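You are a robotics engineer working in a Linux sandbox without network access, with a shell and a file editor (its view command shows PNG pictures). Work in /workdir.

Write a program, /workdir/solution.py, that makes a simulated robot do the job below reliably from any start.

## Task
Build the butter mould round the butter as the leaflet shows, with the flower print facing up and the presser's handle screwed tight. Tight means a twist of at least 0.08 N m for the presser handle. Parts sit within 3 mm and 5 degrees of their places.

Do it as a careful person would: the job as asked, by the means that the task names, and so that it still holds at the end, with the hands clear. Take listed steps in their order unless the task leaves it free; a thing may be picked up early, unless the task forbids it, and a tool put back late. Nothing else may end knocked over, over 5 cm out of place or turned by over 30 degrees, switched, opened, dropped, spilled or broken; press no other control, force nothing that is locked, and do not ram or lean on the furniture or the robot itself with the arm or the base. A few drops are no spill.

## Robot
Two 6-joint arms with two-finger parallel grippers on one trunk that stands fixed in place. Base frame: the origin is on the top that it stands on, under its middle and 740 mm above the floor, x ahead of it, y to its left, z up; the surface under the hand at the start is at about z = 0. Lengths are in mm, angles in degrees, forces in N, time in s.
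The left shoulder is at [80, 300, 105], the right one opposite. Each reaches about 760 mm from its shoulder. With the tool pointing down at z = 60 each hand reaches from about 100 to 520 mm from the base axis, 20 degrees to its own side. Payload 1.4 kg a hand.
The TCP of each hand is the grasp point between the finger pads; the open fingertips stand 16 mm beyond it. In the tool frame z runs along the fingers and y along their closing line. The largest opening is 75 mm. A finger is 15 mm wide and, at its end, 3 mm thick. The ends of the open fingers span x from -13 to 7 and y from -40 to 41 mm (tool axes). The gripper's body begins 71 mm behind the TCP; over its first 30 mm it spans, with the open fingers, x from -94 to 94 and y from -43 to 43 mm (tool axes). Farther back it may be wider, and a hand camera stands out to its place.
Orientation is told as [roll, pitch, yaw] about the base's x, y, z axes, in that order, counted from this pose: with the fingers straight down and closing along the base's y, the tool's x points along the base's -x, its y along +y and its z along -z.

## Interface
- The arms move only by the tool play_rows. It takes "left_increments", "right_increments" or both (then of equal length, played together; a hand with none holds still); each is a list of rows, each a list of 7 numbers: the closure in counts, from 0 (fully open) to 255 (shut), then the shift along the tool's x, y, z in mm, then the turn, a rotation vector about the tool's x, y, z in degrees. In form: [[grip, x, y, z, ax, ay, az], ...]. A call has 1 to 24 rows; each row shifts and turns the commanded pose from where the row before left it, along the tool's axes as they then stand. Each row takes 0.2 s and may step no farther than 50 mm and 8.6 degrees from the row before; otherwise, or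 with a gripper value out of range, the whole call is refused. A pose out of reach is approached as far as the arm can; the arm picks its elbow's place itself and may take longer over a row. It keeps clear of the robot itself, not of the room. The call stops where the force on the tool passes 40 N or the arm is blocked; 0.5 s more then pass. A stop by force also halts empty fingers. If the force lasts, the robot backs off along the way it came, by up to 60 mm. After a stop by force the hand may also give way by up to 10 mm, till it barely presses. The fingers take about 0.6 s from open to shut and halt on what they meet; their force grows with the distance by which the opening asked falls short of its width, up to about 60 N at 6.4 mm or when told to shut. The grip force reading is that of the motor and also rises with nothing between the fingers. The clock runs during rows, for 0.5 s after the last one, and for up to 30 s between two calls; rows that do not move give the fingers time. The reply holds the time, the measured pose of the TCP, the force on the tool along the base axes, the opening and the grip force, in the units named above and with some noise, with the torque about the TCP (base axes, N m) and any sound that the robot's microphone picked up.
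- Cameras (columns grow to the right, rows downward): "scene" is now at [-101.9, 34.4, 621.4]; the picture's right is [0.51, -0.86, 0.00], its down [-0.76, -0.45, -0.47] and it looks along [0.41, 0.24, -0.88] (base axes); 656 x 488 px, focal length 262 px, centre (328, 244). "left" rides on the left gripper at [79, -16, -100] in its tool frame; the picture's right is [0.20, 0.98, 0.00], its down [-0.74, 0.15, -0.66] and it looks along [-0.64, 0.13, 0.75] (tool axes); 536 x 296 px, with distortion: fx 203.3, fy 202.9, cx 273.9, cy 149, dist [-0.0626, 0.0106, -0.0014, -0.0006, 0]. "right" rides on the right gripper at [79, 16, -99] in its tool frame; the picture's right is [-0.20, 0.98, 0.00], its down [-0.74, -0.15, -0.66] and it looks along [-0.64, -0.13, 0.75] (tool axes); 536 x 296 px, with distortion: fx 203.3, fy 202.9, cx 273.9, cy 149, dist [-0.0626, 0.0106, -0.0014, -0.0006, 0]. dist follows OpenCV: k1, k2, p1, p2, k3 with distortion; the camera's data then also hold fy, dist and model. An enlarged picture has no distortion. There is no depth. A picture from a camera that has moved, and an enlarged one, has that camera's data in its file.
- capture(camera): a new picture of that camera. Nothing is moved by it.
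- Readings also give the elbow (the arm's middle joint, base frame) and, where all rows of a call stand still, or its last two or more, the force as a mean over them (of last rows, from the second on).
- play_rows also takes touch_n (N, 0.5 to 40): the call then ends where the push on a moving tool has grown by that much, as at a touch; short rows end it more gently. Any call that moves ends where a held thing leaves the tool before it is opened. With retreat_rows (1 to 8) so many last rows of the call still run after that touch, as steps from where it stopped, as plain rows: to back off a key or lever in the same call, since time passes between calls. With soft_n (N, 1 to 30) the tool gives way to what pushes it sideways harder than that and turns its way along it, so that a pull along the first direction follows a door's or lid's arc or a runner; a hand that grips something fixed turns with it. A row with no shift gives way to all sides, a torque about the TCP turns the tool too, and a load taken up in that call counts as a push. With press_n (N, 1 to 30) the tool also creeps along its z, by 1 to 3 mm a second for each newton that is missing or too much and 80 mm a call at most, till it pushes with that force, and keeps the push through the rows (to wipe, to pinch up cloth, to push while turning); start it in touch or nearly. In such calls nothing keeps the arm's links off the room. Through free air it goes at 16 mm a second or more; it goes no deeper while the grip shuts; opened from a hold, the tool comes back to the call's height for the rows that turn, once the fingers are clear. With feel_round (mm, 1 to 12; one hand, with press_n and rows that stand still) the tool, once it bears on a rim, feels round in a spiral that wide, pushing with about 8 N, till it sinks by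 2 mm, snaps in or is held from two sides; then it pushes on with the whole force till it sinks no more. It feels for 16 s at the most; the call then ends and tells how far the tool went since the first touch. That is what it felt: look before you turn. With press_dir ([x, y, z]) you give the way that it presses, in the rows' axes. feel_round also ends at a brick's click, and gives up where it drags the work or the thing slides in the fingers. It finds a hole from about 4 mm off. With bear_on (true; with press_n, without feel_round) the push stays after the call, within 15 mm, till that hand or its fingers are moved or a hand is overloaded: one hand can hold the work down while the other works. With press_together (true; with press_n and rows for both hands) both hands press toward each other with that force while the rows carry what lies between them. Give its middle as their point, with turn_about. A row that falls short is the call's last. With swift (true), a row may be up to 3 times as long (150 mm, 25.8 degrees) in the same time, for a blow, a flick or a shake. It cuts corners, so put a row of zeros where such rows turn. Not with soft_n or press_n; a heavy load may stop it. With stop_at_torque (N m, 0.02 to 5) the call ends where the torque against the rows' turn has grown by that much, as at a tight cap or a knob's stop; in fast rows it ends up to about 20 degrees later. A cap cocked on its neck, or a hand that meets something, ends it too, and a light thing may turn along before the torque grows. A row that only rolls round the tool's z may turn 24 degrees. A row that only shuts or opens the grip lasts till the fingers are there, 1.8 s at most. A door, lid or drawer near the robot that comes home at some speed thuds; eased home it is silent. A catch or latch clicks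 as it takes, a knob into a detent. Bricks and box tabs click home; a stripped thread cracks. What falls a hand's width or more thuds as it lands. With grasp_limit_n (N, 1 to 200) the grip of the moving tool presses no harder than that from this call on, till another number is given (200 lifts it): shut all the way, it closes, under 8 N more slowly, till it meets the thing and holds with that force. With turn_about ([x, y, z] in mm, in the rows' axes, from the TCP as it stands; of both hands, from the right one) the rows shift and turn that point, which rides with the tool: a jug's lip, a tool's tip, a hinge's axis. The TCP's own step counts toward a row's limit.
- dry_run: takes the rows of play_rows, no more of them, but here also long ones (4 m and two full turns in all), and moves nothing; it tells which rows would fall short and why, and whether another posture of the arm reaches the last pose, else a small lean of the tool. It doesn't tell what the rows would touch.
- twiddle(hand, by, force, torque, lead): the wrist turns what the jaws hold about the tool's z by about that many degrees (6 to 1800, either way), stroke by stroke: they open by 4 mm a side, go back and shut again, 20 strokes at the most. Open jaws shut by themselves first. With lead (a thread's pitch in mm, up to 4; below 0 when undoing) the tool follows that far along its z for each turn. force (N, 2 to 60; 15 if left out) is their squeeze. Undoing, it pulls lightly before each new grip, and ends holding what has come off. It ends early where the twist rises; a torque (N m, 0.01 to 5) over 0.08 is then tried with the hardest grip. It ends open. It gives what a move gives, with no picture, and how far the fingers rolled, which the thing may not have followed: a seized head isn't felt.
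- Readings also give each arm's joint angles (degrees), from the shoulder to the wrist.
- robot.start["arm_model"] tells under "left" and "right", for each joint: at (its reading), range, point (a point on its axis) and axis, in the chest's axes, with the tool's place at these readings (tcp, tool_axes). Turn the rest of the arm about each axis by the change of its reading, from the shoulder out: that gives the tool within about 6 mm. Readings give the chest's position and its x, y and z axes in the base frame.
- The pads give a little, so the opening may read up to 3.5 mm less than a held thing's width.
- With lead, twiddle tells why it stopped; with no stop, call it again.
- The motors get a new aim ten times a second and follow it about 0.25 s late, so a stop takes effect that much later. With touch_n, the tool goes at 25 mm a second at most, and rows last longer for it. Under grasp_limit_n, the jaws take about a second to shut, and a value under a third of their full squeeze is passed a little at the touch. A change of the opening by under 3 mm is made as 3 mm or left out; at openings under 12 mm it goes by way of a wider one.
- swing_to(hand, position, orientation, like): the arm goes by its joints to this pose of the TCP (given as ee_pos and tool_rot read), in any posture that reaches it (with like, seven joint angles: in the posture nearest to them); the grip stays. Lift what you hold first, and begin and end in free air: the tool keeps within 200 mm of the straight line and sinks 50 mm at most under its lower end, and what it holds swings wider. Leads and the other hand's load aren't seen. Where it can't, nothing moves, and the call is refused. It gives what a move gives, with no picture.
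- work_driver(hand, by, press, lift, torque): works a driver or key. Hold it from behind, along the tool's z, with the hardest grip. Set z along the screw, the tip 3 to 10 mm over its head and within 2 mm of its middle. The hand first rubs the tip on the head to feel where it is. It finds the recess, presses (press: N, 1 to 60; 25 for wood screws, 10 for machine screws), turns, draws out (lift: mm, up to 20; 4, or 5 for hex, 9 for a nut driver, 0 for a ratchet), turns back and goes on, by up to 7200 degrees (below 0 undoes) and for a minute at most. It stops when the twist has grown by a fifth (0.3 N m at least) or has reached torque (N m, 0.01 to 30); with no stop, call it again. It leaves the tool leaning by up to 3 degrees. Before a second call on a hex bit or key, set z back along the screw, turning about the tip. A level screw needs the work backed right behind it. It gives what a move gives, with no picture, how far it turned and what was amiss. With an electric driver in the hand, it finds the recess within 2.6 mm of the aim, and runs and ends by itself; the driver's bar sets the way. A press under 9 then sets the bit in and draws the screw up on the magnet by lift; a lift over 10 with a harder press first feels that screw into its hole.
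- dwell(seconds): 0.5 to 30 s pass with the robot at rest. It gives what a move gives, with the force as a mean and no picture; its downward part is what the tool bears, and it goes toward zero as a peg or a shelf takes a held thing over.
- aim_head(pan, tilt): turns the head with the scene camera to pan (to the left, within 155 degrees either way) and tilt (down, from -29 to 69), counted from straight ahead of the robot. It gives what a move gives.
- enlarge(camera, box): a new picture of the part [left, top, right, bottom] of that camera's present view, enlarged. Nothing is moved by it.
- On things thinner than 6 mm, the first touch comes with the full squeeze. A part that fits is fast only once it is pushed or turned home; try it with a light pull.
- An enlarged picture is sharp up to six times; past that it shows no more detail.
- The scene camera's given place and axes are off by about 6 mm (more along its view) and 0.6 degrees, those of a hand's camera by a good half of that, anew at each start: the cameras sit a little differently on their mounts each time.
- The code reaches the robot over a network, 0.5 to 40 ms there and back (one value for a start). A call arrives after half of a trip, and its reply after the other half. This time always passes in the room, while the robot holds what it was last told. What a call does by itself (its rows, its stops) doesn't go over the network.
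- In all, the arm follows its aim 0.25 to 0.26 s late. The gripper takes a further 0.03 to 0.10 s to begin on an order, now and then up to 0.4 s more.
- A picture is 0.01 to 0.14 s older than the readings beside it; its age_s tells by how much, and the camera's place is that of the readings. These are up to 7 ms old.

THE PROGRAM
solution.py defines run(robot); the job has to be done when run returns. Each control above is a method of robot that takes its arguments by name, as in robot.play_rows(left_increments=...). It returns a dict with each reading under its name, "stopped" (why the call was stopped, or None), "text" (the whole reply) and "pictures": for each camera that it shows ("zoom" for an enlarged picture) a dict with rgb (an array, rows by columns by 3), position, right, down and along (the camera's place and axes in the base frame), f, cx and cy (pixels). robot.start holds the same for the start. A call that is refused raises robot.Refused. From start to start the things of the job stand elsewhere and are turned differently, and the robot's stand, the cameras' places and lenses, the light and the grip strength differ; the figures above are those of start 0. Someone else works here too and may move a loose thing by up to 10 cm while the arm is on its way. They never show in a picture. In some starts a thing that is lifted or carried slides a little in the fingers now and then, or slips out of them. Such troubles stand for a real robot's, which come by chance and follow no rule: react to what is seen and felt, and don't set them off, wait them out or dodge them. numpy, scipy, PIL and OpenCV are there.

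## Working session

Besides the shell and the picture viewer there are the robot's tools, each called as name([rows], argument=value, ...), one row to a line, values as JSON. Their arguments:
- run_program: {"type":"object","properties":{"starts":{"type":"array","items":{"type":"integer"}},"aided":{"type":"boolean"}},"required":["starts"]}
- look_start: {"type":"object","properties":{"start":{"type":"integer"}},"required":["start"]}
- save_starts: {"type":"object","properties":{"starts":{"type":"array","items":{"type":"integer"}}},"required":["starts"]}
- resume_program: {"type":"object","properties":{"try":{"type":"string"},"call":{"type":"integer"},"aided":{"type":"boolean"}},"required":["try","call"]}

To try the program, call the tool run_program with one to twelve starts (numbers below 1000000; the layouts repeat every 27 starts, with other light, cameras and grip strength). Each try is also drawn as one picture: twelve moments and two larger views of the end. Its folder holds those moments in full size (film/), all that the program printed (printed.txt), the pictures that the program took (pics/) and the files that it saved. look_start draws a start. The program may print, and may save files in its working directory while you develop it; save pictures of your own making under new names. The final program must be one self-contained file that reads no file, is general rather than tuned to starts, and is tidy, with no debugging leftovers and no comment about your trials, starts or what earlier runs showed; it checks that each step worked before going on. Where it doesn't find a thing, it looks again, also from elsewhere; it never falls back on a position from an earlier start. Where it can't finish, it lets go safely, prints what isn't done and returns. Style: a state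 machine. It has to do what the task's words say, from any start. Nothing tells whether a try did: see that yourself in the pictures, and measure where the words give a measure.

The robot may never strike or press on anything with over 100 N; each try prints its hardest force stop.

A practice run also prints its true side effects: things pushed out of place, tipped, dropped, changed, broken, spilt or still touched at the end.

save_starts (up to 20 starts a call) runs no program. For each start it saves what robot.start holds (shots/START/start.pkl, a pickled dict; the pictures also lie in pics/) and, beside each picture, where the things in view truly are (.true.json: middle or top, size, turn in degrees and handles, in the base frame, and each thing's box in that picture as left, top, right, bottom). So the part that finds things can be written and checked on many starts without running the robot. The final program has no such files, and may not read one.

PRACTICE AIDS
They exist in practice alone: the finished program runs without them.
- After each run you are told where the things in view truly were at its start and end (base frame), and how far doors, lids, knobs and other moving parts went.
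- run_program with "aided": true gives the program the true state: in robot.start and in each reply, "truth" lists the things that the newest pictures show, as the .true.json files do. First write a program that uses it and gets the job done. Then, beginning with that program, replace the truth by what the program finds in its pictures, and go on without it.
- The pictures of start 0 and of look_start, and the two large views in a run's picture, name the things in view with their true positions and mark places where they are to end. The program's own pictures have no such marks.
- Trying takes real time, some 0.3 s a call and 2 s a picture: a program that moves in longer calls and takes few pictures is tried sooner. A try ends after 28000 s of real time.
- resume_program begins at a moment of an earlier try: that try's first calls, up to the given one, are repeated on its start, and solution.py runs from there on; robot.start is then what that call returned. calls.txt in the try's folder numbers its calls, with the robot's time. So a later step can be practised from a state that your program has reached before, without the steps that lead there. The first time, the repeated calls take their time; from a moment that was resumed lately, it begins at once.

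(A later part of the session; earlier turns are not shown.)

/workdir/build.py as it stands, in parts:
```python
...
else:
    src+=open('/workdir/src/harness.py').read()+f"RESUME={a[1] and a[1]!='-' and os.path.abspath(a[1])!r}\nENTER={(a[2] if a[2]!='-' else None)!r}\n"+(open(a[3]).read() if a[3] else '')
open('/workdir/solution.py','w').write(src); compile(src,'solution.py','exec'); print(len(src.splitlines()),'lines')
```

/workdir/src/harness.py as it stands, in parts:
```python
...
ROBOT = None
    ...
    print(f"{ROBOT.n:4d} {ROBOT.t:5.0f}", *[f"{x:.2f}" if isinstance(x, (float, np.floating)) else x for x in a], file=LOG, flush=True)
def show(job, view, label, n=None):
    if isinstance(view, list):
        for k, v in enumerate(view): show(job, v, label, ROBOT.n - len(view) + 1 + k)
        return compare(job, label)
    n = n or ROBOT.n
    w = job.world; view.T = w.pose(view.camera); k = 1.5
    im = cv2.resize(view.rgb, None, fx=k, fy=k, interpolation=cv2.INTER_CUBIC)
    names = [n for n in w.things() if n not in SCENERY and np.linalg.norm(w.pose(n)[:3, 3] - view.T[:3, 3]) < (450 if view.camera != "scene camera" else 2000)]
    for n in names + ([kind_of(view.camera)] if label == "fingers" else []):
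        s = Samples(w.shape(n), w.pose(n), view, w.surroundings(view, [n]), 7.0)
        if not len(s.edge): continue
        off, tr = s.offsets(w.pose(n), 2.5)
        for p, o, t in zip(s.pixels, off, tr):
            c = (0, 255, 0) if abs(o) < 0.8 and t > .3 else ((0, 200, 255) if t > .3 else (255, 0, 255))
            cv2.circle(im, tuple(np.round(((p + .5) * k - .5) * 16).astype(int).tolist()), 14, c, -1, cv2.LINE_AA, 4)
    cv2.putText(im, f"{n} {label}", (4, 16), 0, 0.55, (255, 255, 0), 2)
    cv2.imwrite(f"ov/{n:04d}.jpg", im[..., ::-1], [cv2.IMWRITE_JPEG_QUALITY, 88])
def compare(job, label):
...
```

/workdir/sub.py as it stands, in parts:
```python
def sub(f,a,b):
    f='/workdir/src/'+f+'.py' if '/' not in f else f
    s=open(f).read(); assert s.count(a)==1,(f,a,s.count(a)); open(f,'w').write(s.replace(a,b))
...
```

```bash
cd /workdir && python3 - <<'E'
from sub import *
sub('src/harness.py','def show(job, view, label, n=None):','def show(job, view, label, num=None):')
sub('src/harness.py','    n = n or ROBOT.n\n','    num = num or ROBOT.n\n')
sub('src/harness.py','f"{n} {label}"','f"{num} {label}"')
sub('src/harness.py','f"ov/{n:04d}.jpg"','f"ov/{num:04d}.jpg"')
E
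python3 build.py dev - - tmp/x.py; cat src/eyes.py src/world.py
```

```text
2043 lines


# ---------------------------------------------------------------- looking

LOOSE = ["leaflet", "crock", "bowl", "base", "rack", "butter", "saucer", "plate", "presser", "yoke 1", "yoke 2", "handle"]
SCENERY = {"leaflet": 0.3, "crock": 0.3, "bowl": 0.25, "saucer": 0.6}


def seated(kind):
    """The play that a part has in its place."""
    return spread([0.8, 0.6, 0.2, 1.2 if BULK[kind][1] < 10 else 0.2, 0.2, 0.7])


def credible(sighting, least):
    return sighting.support > least and sighting.amount > 8 and sighting.surprise < 30


class Eyes:
    """Takes pictures and brings the world up to date with them."""

    def __init__(self, robot, world):
        self.robot, self.world = robot, world
        self.lens = {camera: View(picture) for camera, picture in robot.start["pictures"].items()}
        self.mount = {side: world.value[side + " camera"] for side in world.arms}
        self.table = None

    def snap(self, camera, at=None, span=None):
        """A picture; given a place, one enlarged to show about that many mm round it."""
        if at is None:
            reply = self.robot.capture(camera=camera)
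        else:
            lens = self.lens[camera]
            lens.T = self.world.pose(camera + " camera")
            depth = max((at - lens.T[:3, 3]) @ lens.T[:3, 2], 50.0)
            half = lens.size / 2 * np.clip(span * lens.f / depth / lens.size[1], 1 / 6, 0.9)
            middle = np.clip(lens.project(at), half, lens.size - half)
            reply = self.robot.enlarge(camera=camera, box=np.r_[middle - half, middle + half].round().tolist())
        view = View(reply["pictures"][camera if at is None else "zoom"])
        if camera == "scene":
            self.world.value["head"] = view.T
        else:
            self.world.arms[camera].q = inverse(camera, view.T @ inv(self.mount[camera]))
        view.camera = camera + " camera"
        view.T = self.world.pose(view.camera)
        return view

    def middle(self, name):
        return apply(self.world.pose(name), [0, 0, BULK[kind_of(name)][2] / 2])

    def note(self, view, name, tries=0, whole=False, least=0.45):
        """Believe a thing's fit if it is good and about where it was expected."""
        s = self.world.sight(view, name, tries, self.world.children(name) if whole else ())
        trace(" note", view.camera[0], name, s.support, s.weakest, int(s.amount), s.surprise, s.move, credible(s, least))
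        if credible(s, least):
            self.world.believe(s)
        return credible(s, least)

    def weigh(self, views, name, tries):
        """Fit a part to these pictures in turn, and tell how well the outcome agrees with all of them."""
        for view in views:
            self.note(view, name, tries, least=0.35)
        sightings = [self.world.sight(view, name, 0) for view in views]
        weights = np.array([min(s.amount, 40) for s in sightings])
        return (weights @ [(s.support + s.weakest) / 2 for s in sightings] + 0.38 * 10) / (weights.sum() + 10)

    def recheck(self, views, name, mishap):
        """Fit a part where it is thought to be, unless it fits clearly better after a mishap of this covariance."""
        world = self.world
        before = world.saved()
        outcomes = [(self.weigh(views, name, 0), world.saved())]
        for order in (views, views[::-1]) if outcomes[0][0] < 0.55 else ():
            world.restore(before)
            world.loosen(name, mishap)
            outcomes.append((self.weigh(order, name, 4) - 0.12, world.saved()))
        best = max(outcomes, key=lambda outcome: outcome[0])
        world.restore((best if best[0] > 0.35 else outcomes[0])[1])
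        trace(" MISHAP" if best is not outcomes[0] and best[0] > 0.35 else " no mishap", name, np.array([o[0] for o in outcomes]), untwist(inv(before[0][name]) @ world.value[name]))
        return best[0] > 0.35

    def note_held(self, views, name):
        self.world.loosen(name, spread([0.3, 0, 0.3, 0, 0.3, 0], inv(self.world.value[name])))
        return self.recheck(views, name, spread([3, 0.1, 3, 0.3, 4, 0.3], inv(self.world.value[name])))

    def note_mould(self, views, latest=None):
        """Fit the base and the parts on it, of which the boards may have been knocked; returns those that were seen."""
        world = self.world
        world.loosen("base", spread([0.2, 0.2, 0, 0, 0, 0.1]))
        if not sum(self.note(view, "base", 1, least=0.4) for view in views):
            raise Setback("the base has been moved")
        seen = set()
        for name in world.children("base"):
            side = kind_of(name) == "side"
            if name in ("plate", "butter") and name != latest:
                self.note(views[0], name)
                continue
            world.loosen(name, spread([0.1, 0.1, 0, 0.3, 0, 0]))
            if self.recheck(views, name, spread([1, 1, 3, 6, 1.5, 0.5] if side else [2, 2, 4, 3, 3, 3])):
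                seen.add(name)
        return seen

    def views(self, side, name, span=75):
        """Pictures of a part from a hand, as a whole and close up, and from the head."""
        return [self.snap(side), self.snap(side, self.middle(name), span), self.snap("scene", self.middle(name), 210)]

    def in_view(self, view):
        """The things on the table that a hand's camera faces, the largest first."""
        world = self.world
        return [n for n in LOOSE if n in world.value and world.parent[n] is None and n not in SCENERY and self.faces(view, n)]

    def true_up(self, view):
        """Learn how far an arm's readings are off from all things in view together, so that no moved one misleads."""
        world, names = self.world, self.in_view(view)
        if names:
            s = world.sight(view, names[0], 4, names[1:] + [child for n in names for child in world.children(n)])
            trace("true_up", names, s.support, int(s.amount), s.surprise, s.move)
            if s.support > 0.3 and s.amount > 40:
                world.believe(s._replace(after=s.after + 0.02 * s.before))
                return sum(self.note(view, n, 1, True) for n in names) > 0
        return False

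    def take_in(self, view, wanted):
        """Fit what stands in a hand's view; look round for the wanted thing if it is not where it was."""
        world = self.world
        wanted = world.parent[wanted] or wanted
        for name in self.in_view(view):
            if name != wanted:
                self.note(view, name, 3, True)
        if self.note(view, wanted, 3, True) or world.children(wanted) and self.note(view, wanted, 3):
            return True
        T = world.pose(wanted)
        self.stand(wanted, T, (14, 14, 8))
        return self.note(view, wanted, 4, True, 0.55) or self.search(view, wanted, [levelled(kind_of(wanted), T)], T[:3, 3], 150)

    def faces(self, view, name):
        offset = apply(inv(view.T), self.middle(name))
        return 50 < offset[2] < 500 and view.covers(view.project(self.middle(name)), 15)

    def bare(self, points):
        """Whether the head saw nothing but table at these points."""
        return lookup(self.table.maps["table"], self.table.project(points)[None]).mean() > 0.93

    def stand(self, name, T, doubt=(8, 8, 7)):
        """Suppose a thing at rest on the table."""
        kind, (x, y, yaw) = kind_of(name), doubt
        height, lean = {"handle": (0.7, 2.0), "butter": (2.0, 0.3)}.get(kind, (0.2, 0.1))
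        middle = apply(T, [0, 0, BULK[kind][2] / 2])
        self.world.put(name, T, spread([x, y, height, lean, lean, yaw], inv(T) @ shift(*middle)))

    def holed(self, view, name):
        """Whether a plate shows the dark pin holes of the print plate."""
        def brightness(points):
            return lookup(view.colour, view.project(apply(self.world.pose(name), points))[None])[0, :, 0]
        z = BULK[name][2]
        holes = [np.median(brightness(np.c_[circle(x, 0, 2, 6), np.full(6, z)])) for x in (-42, 42)]
        return min(holes) < 0.68 * np.median(brightness(grid([-48, -42, 42, 48], [-12, 12], [z])))

    def identify(self, view, name, T, rest):
        """Try a thing at a place that its colour suggests; keep it there if its edges bear that out."""
        kind, world = kind_of(name), self.world
        kept = world.saved()
        stubby = np.ptp(apply(rest, corners(kind))[:, :2], axis=0).max() < 80
        trials, doubt = [], (5, 5, 15) if stubby else (8, 8, 7)
        for yaw in range(0, 360, 45 if stubby else 180 if kind in ("rack", "side", "yoke") else 360):
            self.stand(name, T @ turn("z", yaw) @ rest, doubt)
            trials.append((world.sight(view, name, 1 if stubby else 3, world.children(name)), yaw))
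        s, yaw = max(trials, key=lambda trial: trial[0].support * np.sqrt(trial[0].amount))
        self.stand(name, T @ turn("z", yaw) @ rest, doubt)
        size = np.sum(BULK[kind]) * view.f / np.linalg.norm(self.middle(name) - view.T[:3, 3])
        good = s.support > 0.4 and s.amount > 0.15 * size and s.surprise < 40
        if good:
            world.believe(s)
            view.T = world.pose(view.camera)
            good = kind not in ("plate", "presser") or self.holed(view, name) == (kind == "plate")
        trace("identify", name, T[:2, 3], s.support, s.amount / size, s.surprise, good)
        if not good:
            world.restore(kept)
        return good

    def search(self, view, name, rests, around=None, reach=0.0):
        """Find a thing that rests in one of these ways, anywhere on the table in this view or within reach of a place."""
        kind, world = kind_of(name), self.world
        leaving = [name, *world.children(name)]
        hidden = cover(view, [apply(world.pose(n), corners(kind_of(n))) for n in world.things()
                              if n not in leaving and (kind_of(n), kind) != ("saucer", "butter")]
                       + [apply(T, grid(*np.reshape(box, (3, 2)))) for T, box in world.limbs()])
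        if not hasattr(view, "maps"):
            view.maps = colour_maps(view)
        spots = [(*found, rest) for rest in rests for found in spot(kind, outline(kind, rest), view, hidden, 6, around, reach)]
        for score, T, rest in sorted(spots, key=lambda found: -found[0]):
            if score < SCENERY.get(kind, 0.3):
                break
            if kind in SCENERY:
                self.stand(name, T)
                return True
            close = self.snap("scene", T[:3, 3] + 20 * UP, 2.2 * BULK[kind][0] + 90) if view.camera == "scene camera" else view
            if self.identify(close, name, T, rest):
                return True
        return False

    def review(self, wide):
        """Forget what the head no longer sees where it was; base and rack are looked for with all that they hold."""
        world = self.world
        for name in sorted(world.things(), key=lambda n: world.parent[n] is not None):
            if name not in SCENERY and world.parent[name] in (None, "rack"):
                world.loosen(name, spread([1, 1, 0, 0, 0, 0], inv(world.pose(name))))
                s = world.sight(self.snap("scene", self.middle(name), 2.2 * BULK[kind_of(name)][0] + 90), name, 2)
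                trace("review", name, s.support, int(s.amount), s.surprise, s.move)
                if credible(s, 0.4):
                    world.believe(s)
                elif world.children(name):
                    self.search(wide, name, [USUAL_REST.get(name, np.eye(4))])
                elif s.amount > 15:
                    world.forget(name)

    def survey(self):
        """Look over the table with the head: is all still where it was, and where is what is not known yet?"""
        world = self.world
        view = self.snap("scene")
        view.maps = colour_maps(view)
        self.review(view)
        for name in LOOSE:
            if name in world.value:
                continue
            if name == "rack":
                for board in sorted(IN_RACK.keys() - world.value.keys()):
                    world.put(board, IN_RACK[board], spread([2, 0.6, 0.2, 1, 0.1, 0.3]), "rack")
            if not self.search(view, name, [USUAL_REST.get(kind_of(name), np.eye(4))]):
                world.forget(name)
        self.table = self.table or view

    def seek(self, name, place, seats):
        """Find a part that has fallen near this place, maybe into one of these seats."""
        world, parent = self.world, "presser" if name == "handle" else "base"
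        view = self.snap("scene", np.r_[place[:2], 30], 380)
        trace("SEEK", name, place)
        for T in seats:
            world.put(name, inv(world.pose(parent)) @ T, seated(kind_of(name)), parent)
            if self.weigh([self.snap("scene", self.middle(name), 210)], name, 1) > 0.5:
                return
        world.forget(name)


# ---------------------------------------------------------------- what is known of arms, cameras and things

Sighting = namedtuple("Sighting", "support weakest amount move surprise H before after")
UNSHARP = spread([0.12, 0.12, 0.12, 0.08, 0.08, 0.08])
SLACK = np.array([1.2, 1.2, 1.2, 0.3, 0.3, 0.3])


def kind_of(name):
    return name.split()[0]


class World:
    """A tree of poses, each in its parent's axes, that one Kalman filter estimates together."""

    def __init__(self, arms, start):
        self.arms, self.value, self.parent, self.slot = arms, {}, {}, {}
        self.cov = np.zeros((0, 0))
        self.seen_at = {side: arm.q for side, arm in arms.items()}
        self.put("head", np.eye(4), spread(np.zeros(6)))
        self.put("scene camera", np.eye(4), spread([4, 4, 8, 0.45, 0.45, 0.45]), "head")
        for side in arms:
            self.add_arm(side, inv(tool_pose(start, side)) @ camera_pose(start["pictures"][side]))

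    def add_arm(self, side, lens):
        """Joints read off by some degrees, in such a way that the tool's position reads about true where it starts."""
        self.put(side + " stand", np.eye(4), spread([4, 4, 4, 0.2, 0.2, 0.1], pose(None, MOUNT[side])))
        self.put(side + " joints", np.zeros(6), spread([1, 1, 1, 4, 2, 3.5]), side + " stand")
        self.put(side, np.eye(4), spread(SLACK), side + " joints")
        self.put(side + " camera", lens, spread([2, 2, 2, 0.3, 0.3, 0.3]), side)
        q, mix = self.arms[side].q, np.eye(len(self.cov))
        mix[self.slot[side + " stand"], self.slot[side + " joints"]][:3] = (forward(side, q) - forward(side, q + np.eye(6)))[:, :3, 3].T
        self.cov = mix @ self.cov @ mix.T

    def put(self, name, value, cov, parent=None):
        if name not in self.slot:
            self.slot[name] = slice(len(self.cov), len(self.cov) + 6)
            self.cov = np.pad(self.cov, (0, 6))
        at = self.slot[name]
        self.cov[at], self.cov[:, at] = 0, 0
        self.cov[at, at], self.value[name], self.parent[name] = cov, value, parent

    def loosen(self, name, cov):
        self.cov[self.slot[name], self.slot[name]] += cov

    def saved(self):
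        return self.value.copy(), self.parent.copy(), self.cov.copy(), self.seen_at.copy()

    def restore(self, saved):
        self.value, self.parent, cov, self.seen_at = (part.copy() for part in saved)
        self.cov = np.pad(cov, (0, len(self.cov) - len(cov)))

    def forget(self, name):
        for child in self.children(name):
            self.forget(child)
        self.value.pop(name, None)

    def children(self, name):
        return [n for n in self.value if self.parent[n] == name]

    def things(self):
        return [n for n in self.value if kind_of(n) in BULK]

    def drift(self, side):
        """The part of an arm's error that its joint offsets miss changes as the arm moves."""
        travel = np.linalg.norm(self.arms[side].q - self.seen_at[side])
        if travel > 0.15:
            kept, at = np.exp(-travel / 90 - 0.02), self.slot[side]
            self.value[side] = twist(untwist(self.value[side]) * kept)
            self.cov[at] *= kept
            self.cov[:, at] *= kept
            self.loosen(side, spread(SLACK) * (1 - kept ** 2))
            self.seen_at[side] = self.arms[side].q

    def local(self, name):
        if name.endswith("joints"):
            return forward(kind_of(name), self.arms[kind_of(name)].q + self.value[name])
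        if name in self.arms:
            self.drift(name)
        return self.value[name]

    def pose(self, name):
        return np.eye(4) if name is None else self.pose(self.parent[name]) @ self.local(name)

    def leverage(self, name):
        """How a small change of each estimate moves this frame, in its own axes."""
        if name is None:
            return np.zeros((6, len(self.cov)))
        back, own = inv(self.local(name)), np.eye(6)
        if name.endswith("joints"):
            side = kind_of(name)
            own = np.array([untwist(back @ T) * 100 for T in forward(side, self.arms[side].q + self.value[name] + own / 100)]).T
        H = adjoint(back) @ self.leverage(self.parent[name])
        H[:, self.slot[name]] += own
        return H

    def joints_for(self, side, T):
        """The joint readings at which the tool truly has this pose, or these."""
        return inverse(side, inv(self.value[side + " stand"]) @ T @ inv(self.local(side))) - self.value[side + " joints"]

    def tool_at(self, side, q):
        return self.value[side + " stand"] @ forward(side, q + self.value[side + " joints"]) @ self.local(side)

    def shape(self, name):
        return make_hand(self.arms[name].reading("opening")) if name in self.arms else SHAPES[kind_of(name)]

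    def limbs(self):
        """Boxes round the mast and the arms, down to the hands' motors and cameras."""
        boxes = [(turn("y", -10), (-28, 28, -28, 28, 0, 480))]
        for side, arm in self.arms.items():
            upper, fore, link, tool = frames(side, arm.q + self.value[side + " joints"])
            boxes += [(shift(*MOUNT[side]) @ turn("z", arm.q[0]), (-42, 60, -42, 42, -105, 38)), (upper, (-34, 34, -34, 34, 0, UPPER)),
                      (upper, (-45, 50, -50, 50, UPPER - 70, UPPER + 45)), (fore, (-75, 40, -45, 45, 0, FORE + 35)),
                      (link, (-100, 45, -45, 45, -30, LINK + 35)), (tool, (-80, -8, -36, 36, -200, -85)),
                      (tool, (-8, 103, -32, 32, -125, -92))]
        return boxes

    def surroundings(self, view, leaving):
        """All that may hide a thing in this view or lie behind it."""
        names = [n for n in [*self.things(), *self.arms] if n not in leaving]
        shapes = [self.shape(n).moved(self.pose(n)) for n in names]
        if view.camera == "scene camera":
            shapes += [Shape().solid(box_planes(box), "hand").moved(T) for T, box in self.limbs()]
        return Shape.joined(shapes)

    def sight(self, view, name, tries=3, along=()):
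        """Fit a thing, and others along with it as one piece, to a picture, without believing it yet."""
        view.T, T = self.pose(view.camera), self.pose(name)
        H = self.leverage(name) - adjoint(inv(T) @ view.T) @ self.leverage(view.camera)
        before = H @ self.cov @ H.T + UNSHARP
        shape = Shape.joined([self.shape(name), *(self.shape(n).moved(inv(T) @ self.pose(n)) for n in along)])
        found = fit(shape, T, before, view, self.surroundings(view, [name, *along]), tries)
        move = untwist(inv(T) @ found.T)
        return Sighting(found.support, found.weakest, found.amount, move, move @ np.linalg.solve(before, move), H, before, found.cov)

    def believe(self, s):
        gain = np.linalg.solve(s.before, s.H @ self.cov).T
        self.cov -= gain @ (s.before - s.after) @ gain.T
        self.cov = (self.cov + self.cov.T) / 2
        change = gain @ s.move
        for name, value in self.value.items():
            step = change[self.slot[name]]
            self.value[name] = value + step if name.endswith("joints") else value @ twist(step)
```

run_program(starts=[37,44], aided=true)

```text
start 37: the program ran to its end; ended at 753 s after 654 calls; force stops 0; side effects: none; picture: runs/028_start37/film.png
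truly, at the start (base frame, mm): butter mould base middle [301.0, -212.0, 18.0], turned 178.0 degrees; flower print plate middle [79.0, -611.0, 6.0], turned -68.0 degrees; chilled butter block middle [243.0, -376.0, 24.0], turned -156.0 degrees; grooved side board middle [370.0, 47.0, 46.0], turned -68.0 degrees; end board middle [302.0, -31.0, 42.0], turned 22.0 degrees; clamping yoke middle [292.0, 244.0, 21.0], turned -88.0 degrees; grooved side board middle [327.0, 30.0, 46.0], turned -68.0 degrees; end board middle [267.0, 56.0, 42.0], turned 22.0 degrees; clamping yoke middle [164.0, -77.0, 21.0], turned -134.0 degrees; presser plate middle [237.0, -694.0, 15.0], turned -92.0 degrees; presser handle middle [206.0, -542.0, 17.0], turned 12.0 degrees; leaflet middle [610.0, -365.0, 133.0], turned -91.0 degrees; butter saucer middle [335.0, -520.0, 6.0], turned -89.0 degrees; board rack middle [327.0, 30.0, 11.0], turned -68.0 degrees; cream crock middle [584.0, 203.0, 97.0], turned -89.0 degrees
truly, at the end (base frame, mm): butter mould base middle [301.0, -212.0, 18.0], turned 178.0 degrees; chilled butter block middle [301.0, -211.0, 64.0], turned 178.0 degrees; grooved side board middle [302.0, -180.0, 58.0], turned -3.0 degrees; end board middle [363.0, -214.0, 62.0], turned -3.0 degrees; clamping yoke middle [218.0, -209.0, 87.0], turned 177.0 degrees; grooved side board middle [300.0, -244.0, 58.0], turned 177.0 degrees; end board middle [239.0, -210.0, 62.0], turned -3.0 degrees; clamping yoke middle [384.0, -216.0, 87.0], turned -3.0 degrees; presser plate middle [300.0, -212.0, 103.0], turned -4.0 degrees; presser handle middle [300.0, -212.0, 130.0], turned -169.0 degrees
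The mould is built and its handle is tight.

start 44: the program ran to its end; ended at 885 s after 813 calls; force stops 0; side effects: none; picture: runs/028_start44/film.png
truly, at the start (base frame, mm): butter mould base middle [442.0, 178.0, 18.0], turned 64.0 degrees; flower print plate middle [205.0, 63.0, 6.0], turned -67.0 degrees; chilled butter block middle [265.0, 182.0, 24.0], turned -112.0 degrees; grooved side board middle [553.0, 455.0, 46.0], turned -101.0 degrees; end board middle [454.0, 427.0, 42.0], turned -11.0 degrees; clamping yoke middle [321.0, 567.0, 21.0], turned 27.0 degrees; grooved side board middle [508.0, 464.0, 46.0], turned -101.0 degrees; end board middle [472.0, 519.0, 42.0], turned -11.0 degrees; clamping yoke middle [221.0, 404.0, 21.0], turned 173.0 degrees; presser plate middle [130.0, -106.0, 15.0], turned 139.0 degrees; presser handle middle [357.0, -189.0, 17.0], turned -71.0 degrees; milk setting bowl middle [531.0, -328.0, 42.0], turned -104.0 degrees; butter saucer middle [348.0, -46.0, 6.0], turned -104.0 degrees; board rack middle [508.0, 464.0, 11.0], turned -101.0 degrees
truly, at the end (base frame, mm): butter mould base middle [442.0, 178.0, 18.0], turned 64.0 degrees; chilled butter block middle [442.0, 178.0, 64.0], turned -116.0 degrees; grooved side board middle [471.0, 164.0, 58.0], turned -116.0 degrees; end board middle [414.0, 123.0, 62.0], turned -116.0 degrees; clamping yoke middle [405.0, 104.0, 87.0], turned -116.0 degrees; grooved side board middle [413.0, 193.0, 58.0], turned 64.0 degrees; end board middle [469.0, 234.0, 62.0], turned -116.0 degrees; clamping yoke middle [478.0, 253.0, 87.0], turned 64.0 degrees; presser plate middle [442.0, 180.0, 103.0], turned 62.0 degrees; presser handle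 middle [442.0, 180.0, 130.0], turned -133.0 degrees
The mould is built and its handle is tight.
```

View /workdir/runs/028_start44/film.png

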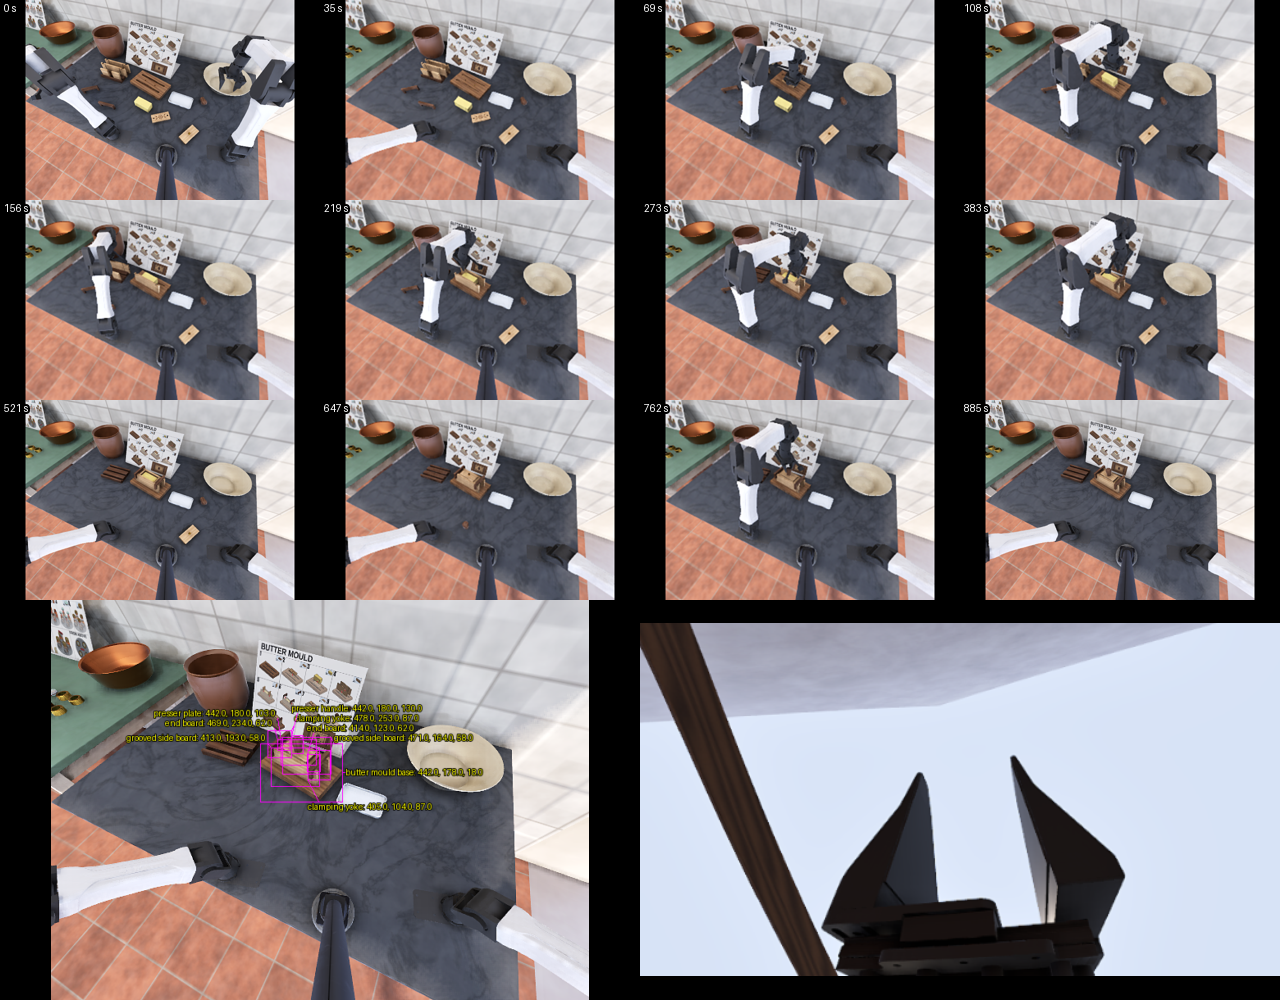

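```bash
cd /workdir; cp -r src src_v4; cat sm.sh lg.sh; ./sm.sh 028_start37; ./sm.sh 028_start44
```

```text
#!/bin/bash
# sm.sh RUN... : one summary per run
for r in "$@"; do for d in runs/$r*; do echo "## ${d#runs/}: $(grep -c wiggled $d/log.txt) wig; $(grep ' LEG ' $d/log.txt | awk '{printf "%s%s ", substr($4,1,2), ($0 ~ /None/ ? "~" : "")}')"; grep 'SETBACK\|MISHAP\|STOPPED\|SOUND\|TEXT\|Error' $d/log.txt | sed 's/  */ /g; s/\[ /[/g' | awk '{k=$0; sub(/^ *[0-9]+ [0-9]+/,"",k); if(k!=p) print $1 k; p=k}' | cut -c1-130 | head -${N:-8}; done; done
#!/bin/bash
# lg.sh RUN [from [to]] : filtered log
grep -v ' note \| travel \| identify \| scenery \| == \| dry \| no mishap \| off ' runs/$1*/log.txt | awk -v a=${2:-0} -v b=${3:-99999} '($1+0>=a && $1+0<=b) || $1+0==0' | sed 's/  */ /g; s/\[ /[/g' | cut -c1-170
## 028_start37: 0 wig; pl pl bu si si en en yo yo yo yo pr pr ha~ ha~ ha 
259 MISHAP end 2 [0.54 0.58 0.58] [-0.21 -0.16 -0.3 0.11 -0.57 -0.03]
263 MISHAP end 2 [0.51 0.52 0.52] [0.32 0.22 -0.32 -0.41 0.19 0.01]
263 MISHAP end 1 [0.35 0.27 0.39] [-0.31 0.23 -8.5 0.33 0.32 -0.04]
268 MISHAP end 1 [0.55 0.57 0.52] [0.21 0.51 -2.06 0.59 -0.53 0.06]
367 MISHAP yoke 2 [0.32 0.39 0.39] [0.92 0.02 -0.15 -0.16 1.23 1.64]
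372 MISHAP end 1 [0.37 0.43 0.43] [-0.19 0.2 -0.38 -2.27 -0.51 -0.44]
429 MISHAP yoke 2 [0.42 0.45 0.45] [-0.27 1.09 -0.68 1.36 -1.51 -1.88]
547 MISHAP end 2 [0.53 0.42 0.55] [-0.51 0.15 0.06 -0.02 -1.54 -0.01]
## 028_start44: 1 wig; pl pl bu si si si si~ si en en yo yo yo pr pr ha~ ha~ ha~ ha ha 
115 MISHAP butter [0.44 0.8 0.8 ] [-3.75 0.8 0.51 0.45 -0.05 -0.23]
172 SETBACK the base is not under the hand
433 MISHAP yoke 2 [0.51 0.52 0.52] [-1.43 1.19 1.61 -0.61 -0.23 -0.02]
539 STOPPED play_rows stopped in row 4 (left hand): the held thing left the tool; the commanded pose is now the measured one
539 SETBACK the left arm stopped: stopped in row 4 (left hand): the held thing left the tool; the commanded pose is now the measur
```

```bash
cd /workdir && tail -1 runs/028_start37/log.txt runs/028_start44/log.txt 2>/dev/null; grep END runs/028*/log.txt; nproc; free -g; df -h /workdir | tail -1; ./lg.sh 028_start37 | grep -v 'TRUTH\| fk \|allowed' | head -150
```

```text
runs/028_start37/log.txt: 654   753 END real 1667.21 cpu 137.47
runs/028_start44/log.txt: 813   885 END real 1965.27 cpu 168.78
2
               total        used        free      shared  buff/cache   available
Mem:               3           0           2           0           0           3
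Swap:              0           0           0
/dev/vda        252G  4.8G   77G   6% /
 5 5 lens left [-2.14 1.62 1.83 -0.08 -0.11 0. ]
 12 19 lens right [0.48 0.54 4.84 -0.1 0.06 -0.21]
 25 28 LEG plate right plate lean 0.00 [-0. 0. 18.5] 0.55 [297.6 -209.33 27.98]
 28 42 true_up ['base', 'rack'] 0.82 356 1.75 [-11.83 1.21 4.48 0.04 2.36 -1.18]
 29 42 LEG plate right plate lean 0.00 [-0. 0. 18.5] 0.14 [298.52 -210.08 27.98]
 38 52 grasp [-0.61 0.14 -1.44 0.17 -0.42 0.09] 48.80 57.90
 45 60 ERR watch plate [0.57 -0.3 0.02] tilt 0.19 1
 45 60 watch [0.58 -0.28 21.02 0.19 -0.07 -0.43] in hand [-1.08 0.3 -1.89 0.11 -0.26 0.26]
 49 62 ERR watch plate [0.38 0.09 0.56] tilt 0.40 1
 49 62 watch [0.41 0.12 13.56 0.32 -0.26 -0.18] in hand [-1.05 0.32 -1.92 0.22 -0.26 0.27]
 55 66 ERR watch plate [0.77 -0.09 0.03] tilt 0.38 1
 55 66 watch [-0.27 -0.12 11.04 0.12 0.43 0.17] in hand [-1.05 0.33 -1.95 0.31 -0.26 0.28]
 56 68 pushed [0.41 0.24 1. 0.2 -0.05 0.2 ] [-0.1, -0.5, 1.5]
 60 69 ERR watch plate [0.49 0.07 0.12] tilt 0.28 1
 60 69 watch [0.49 0.11 1.12 0.35 -0.01 0.21] in hand [-1.09 0.34 -1.97 0.37 -0.25 0.28]
 68 75 ERR check plate [0.07 -0.09 0.12] tilt 0.04 0
 72 77 ERR check plate [0.05 -0.1 0.18] tilt 0.11 0
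 72 77 CHECK plate True [0.05 -0.08 0.18 0.2 0.04 0.32]
 74 77 LEG butter right butter lean 0.00 [-0. 0. 32.] 0.42 [298.05 -209.64 39.87]
 84 88 butter 45.10 45.50 3.70
 84 88 grasp [-0.21 -0.34 -0.48 0.13 -0.03 -0.34] 45.50 3.70
 91 93 ERR watch butter [-0.2 0.93 -0.36] tilt 1.67 0
 91 93 watch [1.92 -1. 11.65 -0.26 -1.72 -0.06] in hand [-0.64 -0.12 0.15 0.16 -1.96 -0.15]
 96 96 ERR watch butter [0.15 0.37 -0.9 ] tilt 0.47 2
 96 96 watch [-0.25 -0.57 5.1 -0.47 0.25 0.05] in hand [-0.59 -0.15 0.14 0.21 -2.13 -0.15]
 102 99 ERR watch butter [-0.23 0.88 -1.02] tilt 0.19 2
 102 99 watch [0.3 0.08 0.99 -0.1 -0.26 0.05] in hand [-0.55 -0.17 0.19 0.23 -2.27 -0.15]
 108 103 ERR check butter [0.32 0.12 0.05] tilt 0.13 0
 112 106 ERR check butter [0.26 0.14 0.06] tilt 0.14 0
 112 106 CHECK butter True [0.72 0.9 0.06 0. -0.04 -0.1 ]
 112 106 LEG side 2 right side A lean 20.00 [-71.58 -0. 73.26] 0.42 [296.71 -241.3 19.78]
 121 117 grasp [1.19 -0.81 -0.6 0.29 0.02 0.16] 11.50 58.10
 129 127 ERR watch side [-0.72 -0.09 -0.48] tilt 0.53 1
 129 127 watch [1.17 7.23 21.52 0.36 -0.38 -0.32] in hand [1.55 0.15 -1.92 -0.05 -0.23 -0.05]
 133 129 ERR watch side [0.27 -0.08 0.23] tilt 0.14 0
 133 129 watch [0.08 1.1 14.23 0.26 0.05 -0.16] in hand [1.7 0.17 -2.24 -0.03 -0.31 -0.05]
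 137 131 ERR watch side [-0.46 0.32 0.18] tilt 0.12 0
 137 131 watch [0.36 -0.61 11.18 0.02 0.16 -0.13] in hand [1.65 0.19 -2.21 -0.02 -0.42 -0.05]
 138 134 pushed [-0.27 0.24 0.51 -0. 0.15 -0.06] [1.3, 0.3, 0.8]
 142 135 ERR watch side [0.48 0.46 0.04] tilt 0.07 0
 142 135 watch [-0.69 -0.52 0.04 0.06 0.14 0.06] in hand [1.62 0.19 -2.22 -0.01 -0.46 -0.04]
 150 141 ERR check side [0.87 -0.44 0.01] tilt 0.15 0
 154 144 ERR check side [0.83 -0.47 0.02] tilt 0.17 0
 154 144 CHECK side 2 True [-0.3 -0.52 0.02 -0.04 0.03 0.01]
 154 144 LEG side 1 right side B lean 0.00 [75. 0. 72.] 0.68 [299.54 -177.3 19.91]
 163 154 grasp [-0.6 -1.38 -1.12 0.21 -0.14 0.01] 11.50 58.20
 170 161 ERR watch side [0.76 0.02 -0.29] tilt 0.61 0
 170 161 watch [2.23 6.34 21.71 0.37 -0.48 0.07] in hand [-1.79 0.15 -1.29 -0.34 -0.42 0.06]
 174 163 ERR watch side [0.76 -0.18 -0.2 ] tilt 0.27 0
 174 163 watch [0.08 0.31 14.8 0.11 0.06 -0.15] in hand [-1.95 0.14 -1.2 -0.35 -0.43 0.05]
 180 167 ERR watch side [0.65 0.25 -0.26] tilt 0.16 0
 180 167 watch [0.19 -0.23 11.74 -0.05 0.05 -0.1 ] in hand [-2.02 0.14 -1.18 -0.37 -0.44 0.05]
 181 170 pushed [0.41 0.24 0.27 0.04 0.25 -0.02] [2.5, 1.1, 3.7]
 185 171 ERR watch side [1.15 0.32 0.21] tilt 0.29 0
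 185 171 watch [-0.39 -0.29 0.21 -0.03 0.18 -0.02] in hand [-2.02 0.13 -1.14 -0.36 -0.43 0.05]
 193 178 ERR check side [1.15 0.11 -0.01] tilt 0.30 0
 197 181 ERR check side [1.1 0.17 -0.02] tilt 0.32 0
 197 181 CHECK side 1 True [-0.2 0.02 -0.02 0.21 -0.03 -0.2 ]
 198 181 LEG end 2 right end B lean -20.00 [3.42 0. 74.09] 0.93 [359.4 -211.78 27.74]
 207 192 grasp [0.16 0.23 -0.92 -0.32 -0.02 -0.01] 10.40 57.80
 214 198 ERR watch end [-0.04 -1.13 -0.01] tilt 1.15 1
 214 198 watch [1.64 3.47 82. 1.23 0.15 -0.37] in hand [-0.14 0.17 -0.74 -0.63 0.09 -0.13]
 218 200 ERR watch end [0.34 -0.44 0.07] tilt 0.21 0
 218 200 watch [0.46 0.22 74.07 -0.1 -0.07 -0.2 ] in hand [-0.21 0.19 -0.61 -0.63 0.14 -0.15]
 224 204 ERR watch end [0.19 -0.13 -0.37] tilt 0.28 0
 224 204 watch [-0.24 -0.69 70.63 -0.18 -0.08 0.08] in hand [-0.15 0.18 -0.48 -0.62 0.06 -0.16]
 225 207 pushed [-0.16 0.35 61.91 0.04 0.03 0.2 ] [2.1, 0.1, 1.1]
 229 209 ERR watch end [0.62 -0.09 -0.68] tilt 0.53 1
 229 209 watch [-0.19 -0.29 3.32 -0.42 -0.13 -0.02] in hand [-0.22 0.12 -0.4 -0.66 0.05 -0.19]
 237 216 ERR check end [0.11 -0.24 -0.06] tilt 0.23 0
 241 220 ERR check end [0.1 -0.25 -0.08] tilt 0.22 0
 241 220 CHECK end 2 True [-0.3 -0.35 -0.08 0.31 -0.04 -0.02]
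 242 220 LEG end 1 right end A lean 20.00 [-3.42 0. 74.26] 0.92 [236.71 -206.2 27.94]
 252 234 grasp [-1.09 -0.4 -0.66 0.1 -0.32 0.06] 10.40 57.40
 259 240 MISHAP end 2 [0.54 0.58 0.58] [-0.21 -0.16 -0.3 0.11 -0.57 -0.03]
 259 240 ERR watch end [0.34 0.51 10.24] tilt 0.82 3
 259 240 watch [-0.13 1.26 81.24 0.89 0.14 -0.9 ] in hand [-0.34 -0.04 -1.59 1.33 -0.23 -0.02]
 263 244 MISHAP end 2 [0.51 0.52 0.52] [0.32 0.22 -0.32 -0.41 0.19 0.01]
 263 244 MISHAP end 1 [0.35 0.27 0.39] [-0.31 0.23 -8.5 0.33 0.32 -0.04]
 263 244 ERR watch end [-0.15 0.57 1.81] tilt 0.50 1
 263 244 watch [-1.14 -0.78 65.81 0. 0.39 -0.4 ] in hand [2.62 -0.03 6.4 1.66 -0.55 -0.09]
 268 249 MISHAP end 1 [0.55 0.57 0.52] [0.21 0.51 -2.06 0.59 -0.53 0.06]
 268 249 ERR watch end [0.03 0.81 0.12] tilt 0.42 1
 268 249 watch [-0.61 0.34 69.12 0.47 -0.3 -0.14] in hand [2.84 0.16 8.43 2.19 -0.02 -0.33]
 269 253 pushed [0.59 -0.54 61.7 0.1 -0.14 0.23] [0.9, 0.6, 1.2]
 273 256 ERR watch end [0.18 0.03 -0.32] tilt 0.22 1
 273 256 watch [-0.62 0.14 4.68 0.23 0.09 -0.01] in hand [2.85 0.22 8.56 2.25 -0.04 -0.37]
 281 262 ERR check end [-0.2 1.49 -0.01] tilt 0.17 0
 285 266 ERR check end [-0.18 1.61 -0. ] tilt 0.17 0
 285 266 CHECK end 1 True [1.1 0.5 -0. 0.11 0.07 0.08]
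 286 266 LEG yoke 2 right yoke B lean -10.00 [1.74 0. 46.8 ] 0.43 [380.73 -212.47 65.64]
 295 276 grasp [0.1 -0.57 -0.7 -0.02 -0.1 0.19] 12.90 58.00
 304 291 ERR watch yoke [-0.67 -0.12 -0.62] tilt 0.34 1
 304 291 watch [-1. 1.85 44.38 0.34 0.16 -0.06] in hand [0.75 0.2 -0.75 -0.2 -0.17 -0.04]
 308 294 ERR watch yoke [0.22 -0.07 -0.69] tilt 0.35 1
 308 294 watch [0.16 -0.22 36.31 -0.23 -0.2 -0.14] in hand [0.95 0.22 -0.69 -0.18 -0.18 -0.04]
 312 296 ERR watch yoke [-0.43 -0.62 -0.17] tilt 0.26 1
 312 296 watch [-0.45 -0.53 32.83 -0.15 -0.02 -0.15] in hand [1.06 0.24 -0.71 -0.17 -0.22 -0.05]
 313 300 pushed [-0.41 0.75 23.21 0.15 0.04 -0.08] [2.0, -0.2, 1.1]
 317 300 ERR watch yoke [0.09 -0.28 -0.88] tilt 0.24 1
 317 300 watch [-0.17 -0.04 18.12 -0.12 -0.01 -0.18] in hand [1.12 0.25 -0.75 -0.16 -0.23 -0.06]
 321 304 ERR watch yoke [0.34 -0.21 -0.18] tilt 0.27 1
 321 304 watch [-0.08 -0.31 14.82 -0.17 -0.05 -0.18] in hand [1.11 0.26 -0.73 -0.15 -0.29 -0.06]
 325 307 ERR watch yoke [0.28 -0.23 -0.92] tilt 0.22 1
 325 307 watch [-0.07 -0.23 11.08 -0.11 -0.13 -0.17] in hand [1.13 0.27 -0.65 -0.16 -0.36 -0.08]
 326 311 pushed [0.01 0.86 1.88 0.23 -0.09 -0.1 ] [1.7, -0.4, 0.7]
 330 312 ERR watch yoke [-0.37 -0.43 -0.55] tilt 0.19 0
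 330 312 watch [-0.31 0.54 1.45 0.21 0.08 0.2 ] in hand [1.15 0.28 -0.69 -0.15 -0.28 -0.08]
 338 319 ERR check yoke [0.67 -0.49 -0.08] tilt 0.32 0
 342 324 ERR check yoke [0.63 -0.44 -0.12] tilt 0.19 0
 342 324 CHECK yoke 2 True [-0.42 0.43 -0.12 -0.09 -0.04 0.07]
 342 324 LEG yoke 1 left yoke A lean 30.00 [-5. 0. 47.11] 1.89 [214.99 -205.38 65.94]
 346 334 LEG yoke 1 left yoke A lean 30.00 [-5. 0. 47.11] 1.49 [214.99 -205.38 65.94]
 349 344 true_up ['base', 'rack', 'yoke 1'] 0.64 252 1.44 [15.16 18.02 11.2 1.01 1.69 -3.43]
 351 344 LEG yoke 1 left yoke A lean 30.00 [-5. 0. 47.11] 1.76 [215.3 -205.6 65.94]
 360 353 grasp [-0.79 -0.97 -1.05 0.24 -0.09 -0.69] 12.90 58.20
 367 360 MISHAP yoke 2 [0.32 0.39 0.39] [0.92 0.02 -0.15 -0.16 1.23 1.64]
 367 360 ERR watch yoke [0.03 0.6 0.15] tilt 1.40 1
 367 360 watch [0.72 -1.54 35.16 1.42 0.41 -0.72] in hand [-0.84 -0.06 -1.05 0.22 -0.12 0.26]
 372 364 MISHAP end 1 [0.37 0.43 0.43] [-0.19 0.2 -0.38 -2.27 -0.51 -0.44]
 372 364 ERR watch yoke [-0.82 1.13 0.24] tilt 0.30 0
 372 364 watch [0.52 -2.31 34.24 -0.12 0.11 -0.45] in hand [-0.92 -0.06 -0.81 0.23 -0.2 0.26]
 378 371 ERR watch yoke [-0.14 0.81 -0.68] tilt 0.06 0
 378 371 watch [-0.82 0.07 38.32 0.06 -0.12 -0.01] in hand [-0.85 -0.08 -0.87 0.23 -0.14 0.26]
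 379 375 pushed [0.77 -1.23 17.65 -0.1 0.43 0.05] [1.2, -4.4, 0.3]
 383 376 ERR watch yoke [0.23 0.44 0.43] tilt 0.94 1
 383 376 watch [-0.43 -0.43 10.43 -0.45 0.67 0.17] in hand [-0.87 -0.09 -0.88 0.2 -0.19 0.26]
 387 380 ERR watch yoke [-0.36 0.71 -0.26] tilt 0.53 1
 387 380 watch [-0.02 0.25 8.74 -0.2 0.34 0.21] in hand [-0.91 -0.09 -0.84 0.19 -0.24 0.26]
 392 384 ERR watch yoke [0.27 0.68 -0.32] tilt 0.46 0
 392 384 watch [0.03 -0.38 8.68 -0.31 0.09 0.02] in hand [-0.89 -0.09 -0.82 0.18 -0.25 0.26]
 393 389 pushed [1.68 -0.52 -0.09 0.11 -0.16 0.05] [1.1, -4.9, 2.7]
 397 390 ERR watch yoke [0.01 0.13 0.1 ] tilt 0.30 0
 397 390 watch [0.57 -0.01 0.1 -0.18 -0.14 -0.11] in hand [-0.84 -0.1 -0.86 0.17 -0.31 0.26]
 405 398 ERR check yoke [0.05 0.07 0.02] tilt 0.14 0
 409 402 ERR check yoke [0.01 0.09 0.01] tilt 0.13 0
 409 402 CHECK yoke 1 True [0.36 0.1 0.01 0.01 -0.02 0.15]
 409 402 LEG presser right presser lean 10.00 [-1.74 0. 21.89] 0.63 [298.29 -209.25 87.8 ]
 413 418 LEG presser right presser lean 10.00 [-1.74 0. 21.89] 0.23 [298.29 -209.25 87.8 ]
 422 428 grasp [-1.35 -0.53 -1.64 -0.16 -0.31 0.08] 49.20 57.40
 429 436 MISHAP yoke 2 [0.42 0.45 0.45] [-0.27 1.09 -0.68 1.36 -1.51 -1.88]
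 429 436 ERR watch presser [0.58 -0.04 1.42] tilt 0.22 1
 429 436 watch [2.35 0.33 18.92 -0.08 0.27 0.05] in hand [0.36 0.12 1.24 -0.11 -0.1 -0.08]
 433 440 ERR watch presser [0.36 0.51 1.33] tilt 0.82 0
 433 440 watch [0.4 -0.36 10.83 0.32 -0.65 0.2 ] in hand [0.39 0.14 1.5 -0.09 -0.36 -0.1 ]
 437 444 ERR watch presser [0.36 0.06 1.36] tilt 0.14 0
 437 444 watch [0.22 -0.7 10.86 -0.03 0.07 0.22] in hand [0.34 0.15 1.79 -0.1 -0.6 -0.07]
 438 448 pushed [0.49 -0.51 4.09 -0.15 0.2 0.28] [2.4, 1.3, 0.5]
 441 448 ERR watch presser [0.73 0.22 0.45] tilt 0.31 0
 441 448 watch [0.52 -0.5 3.95 -0.13 0.36 0.24] in hand [0.26 0.16 2.03 -0.11 -0.78 -0.05]
```

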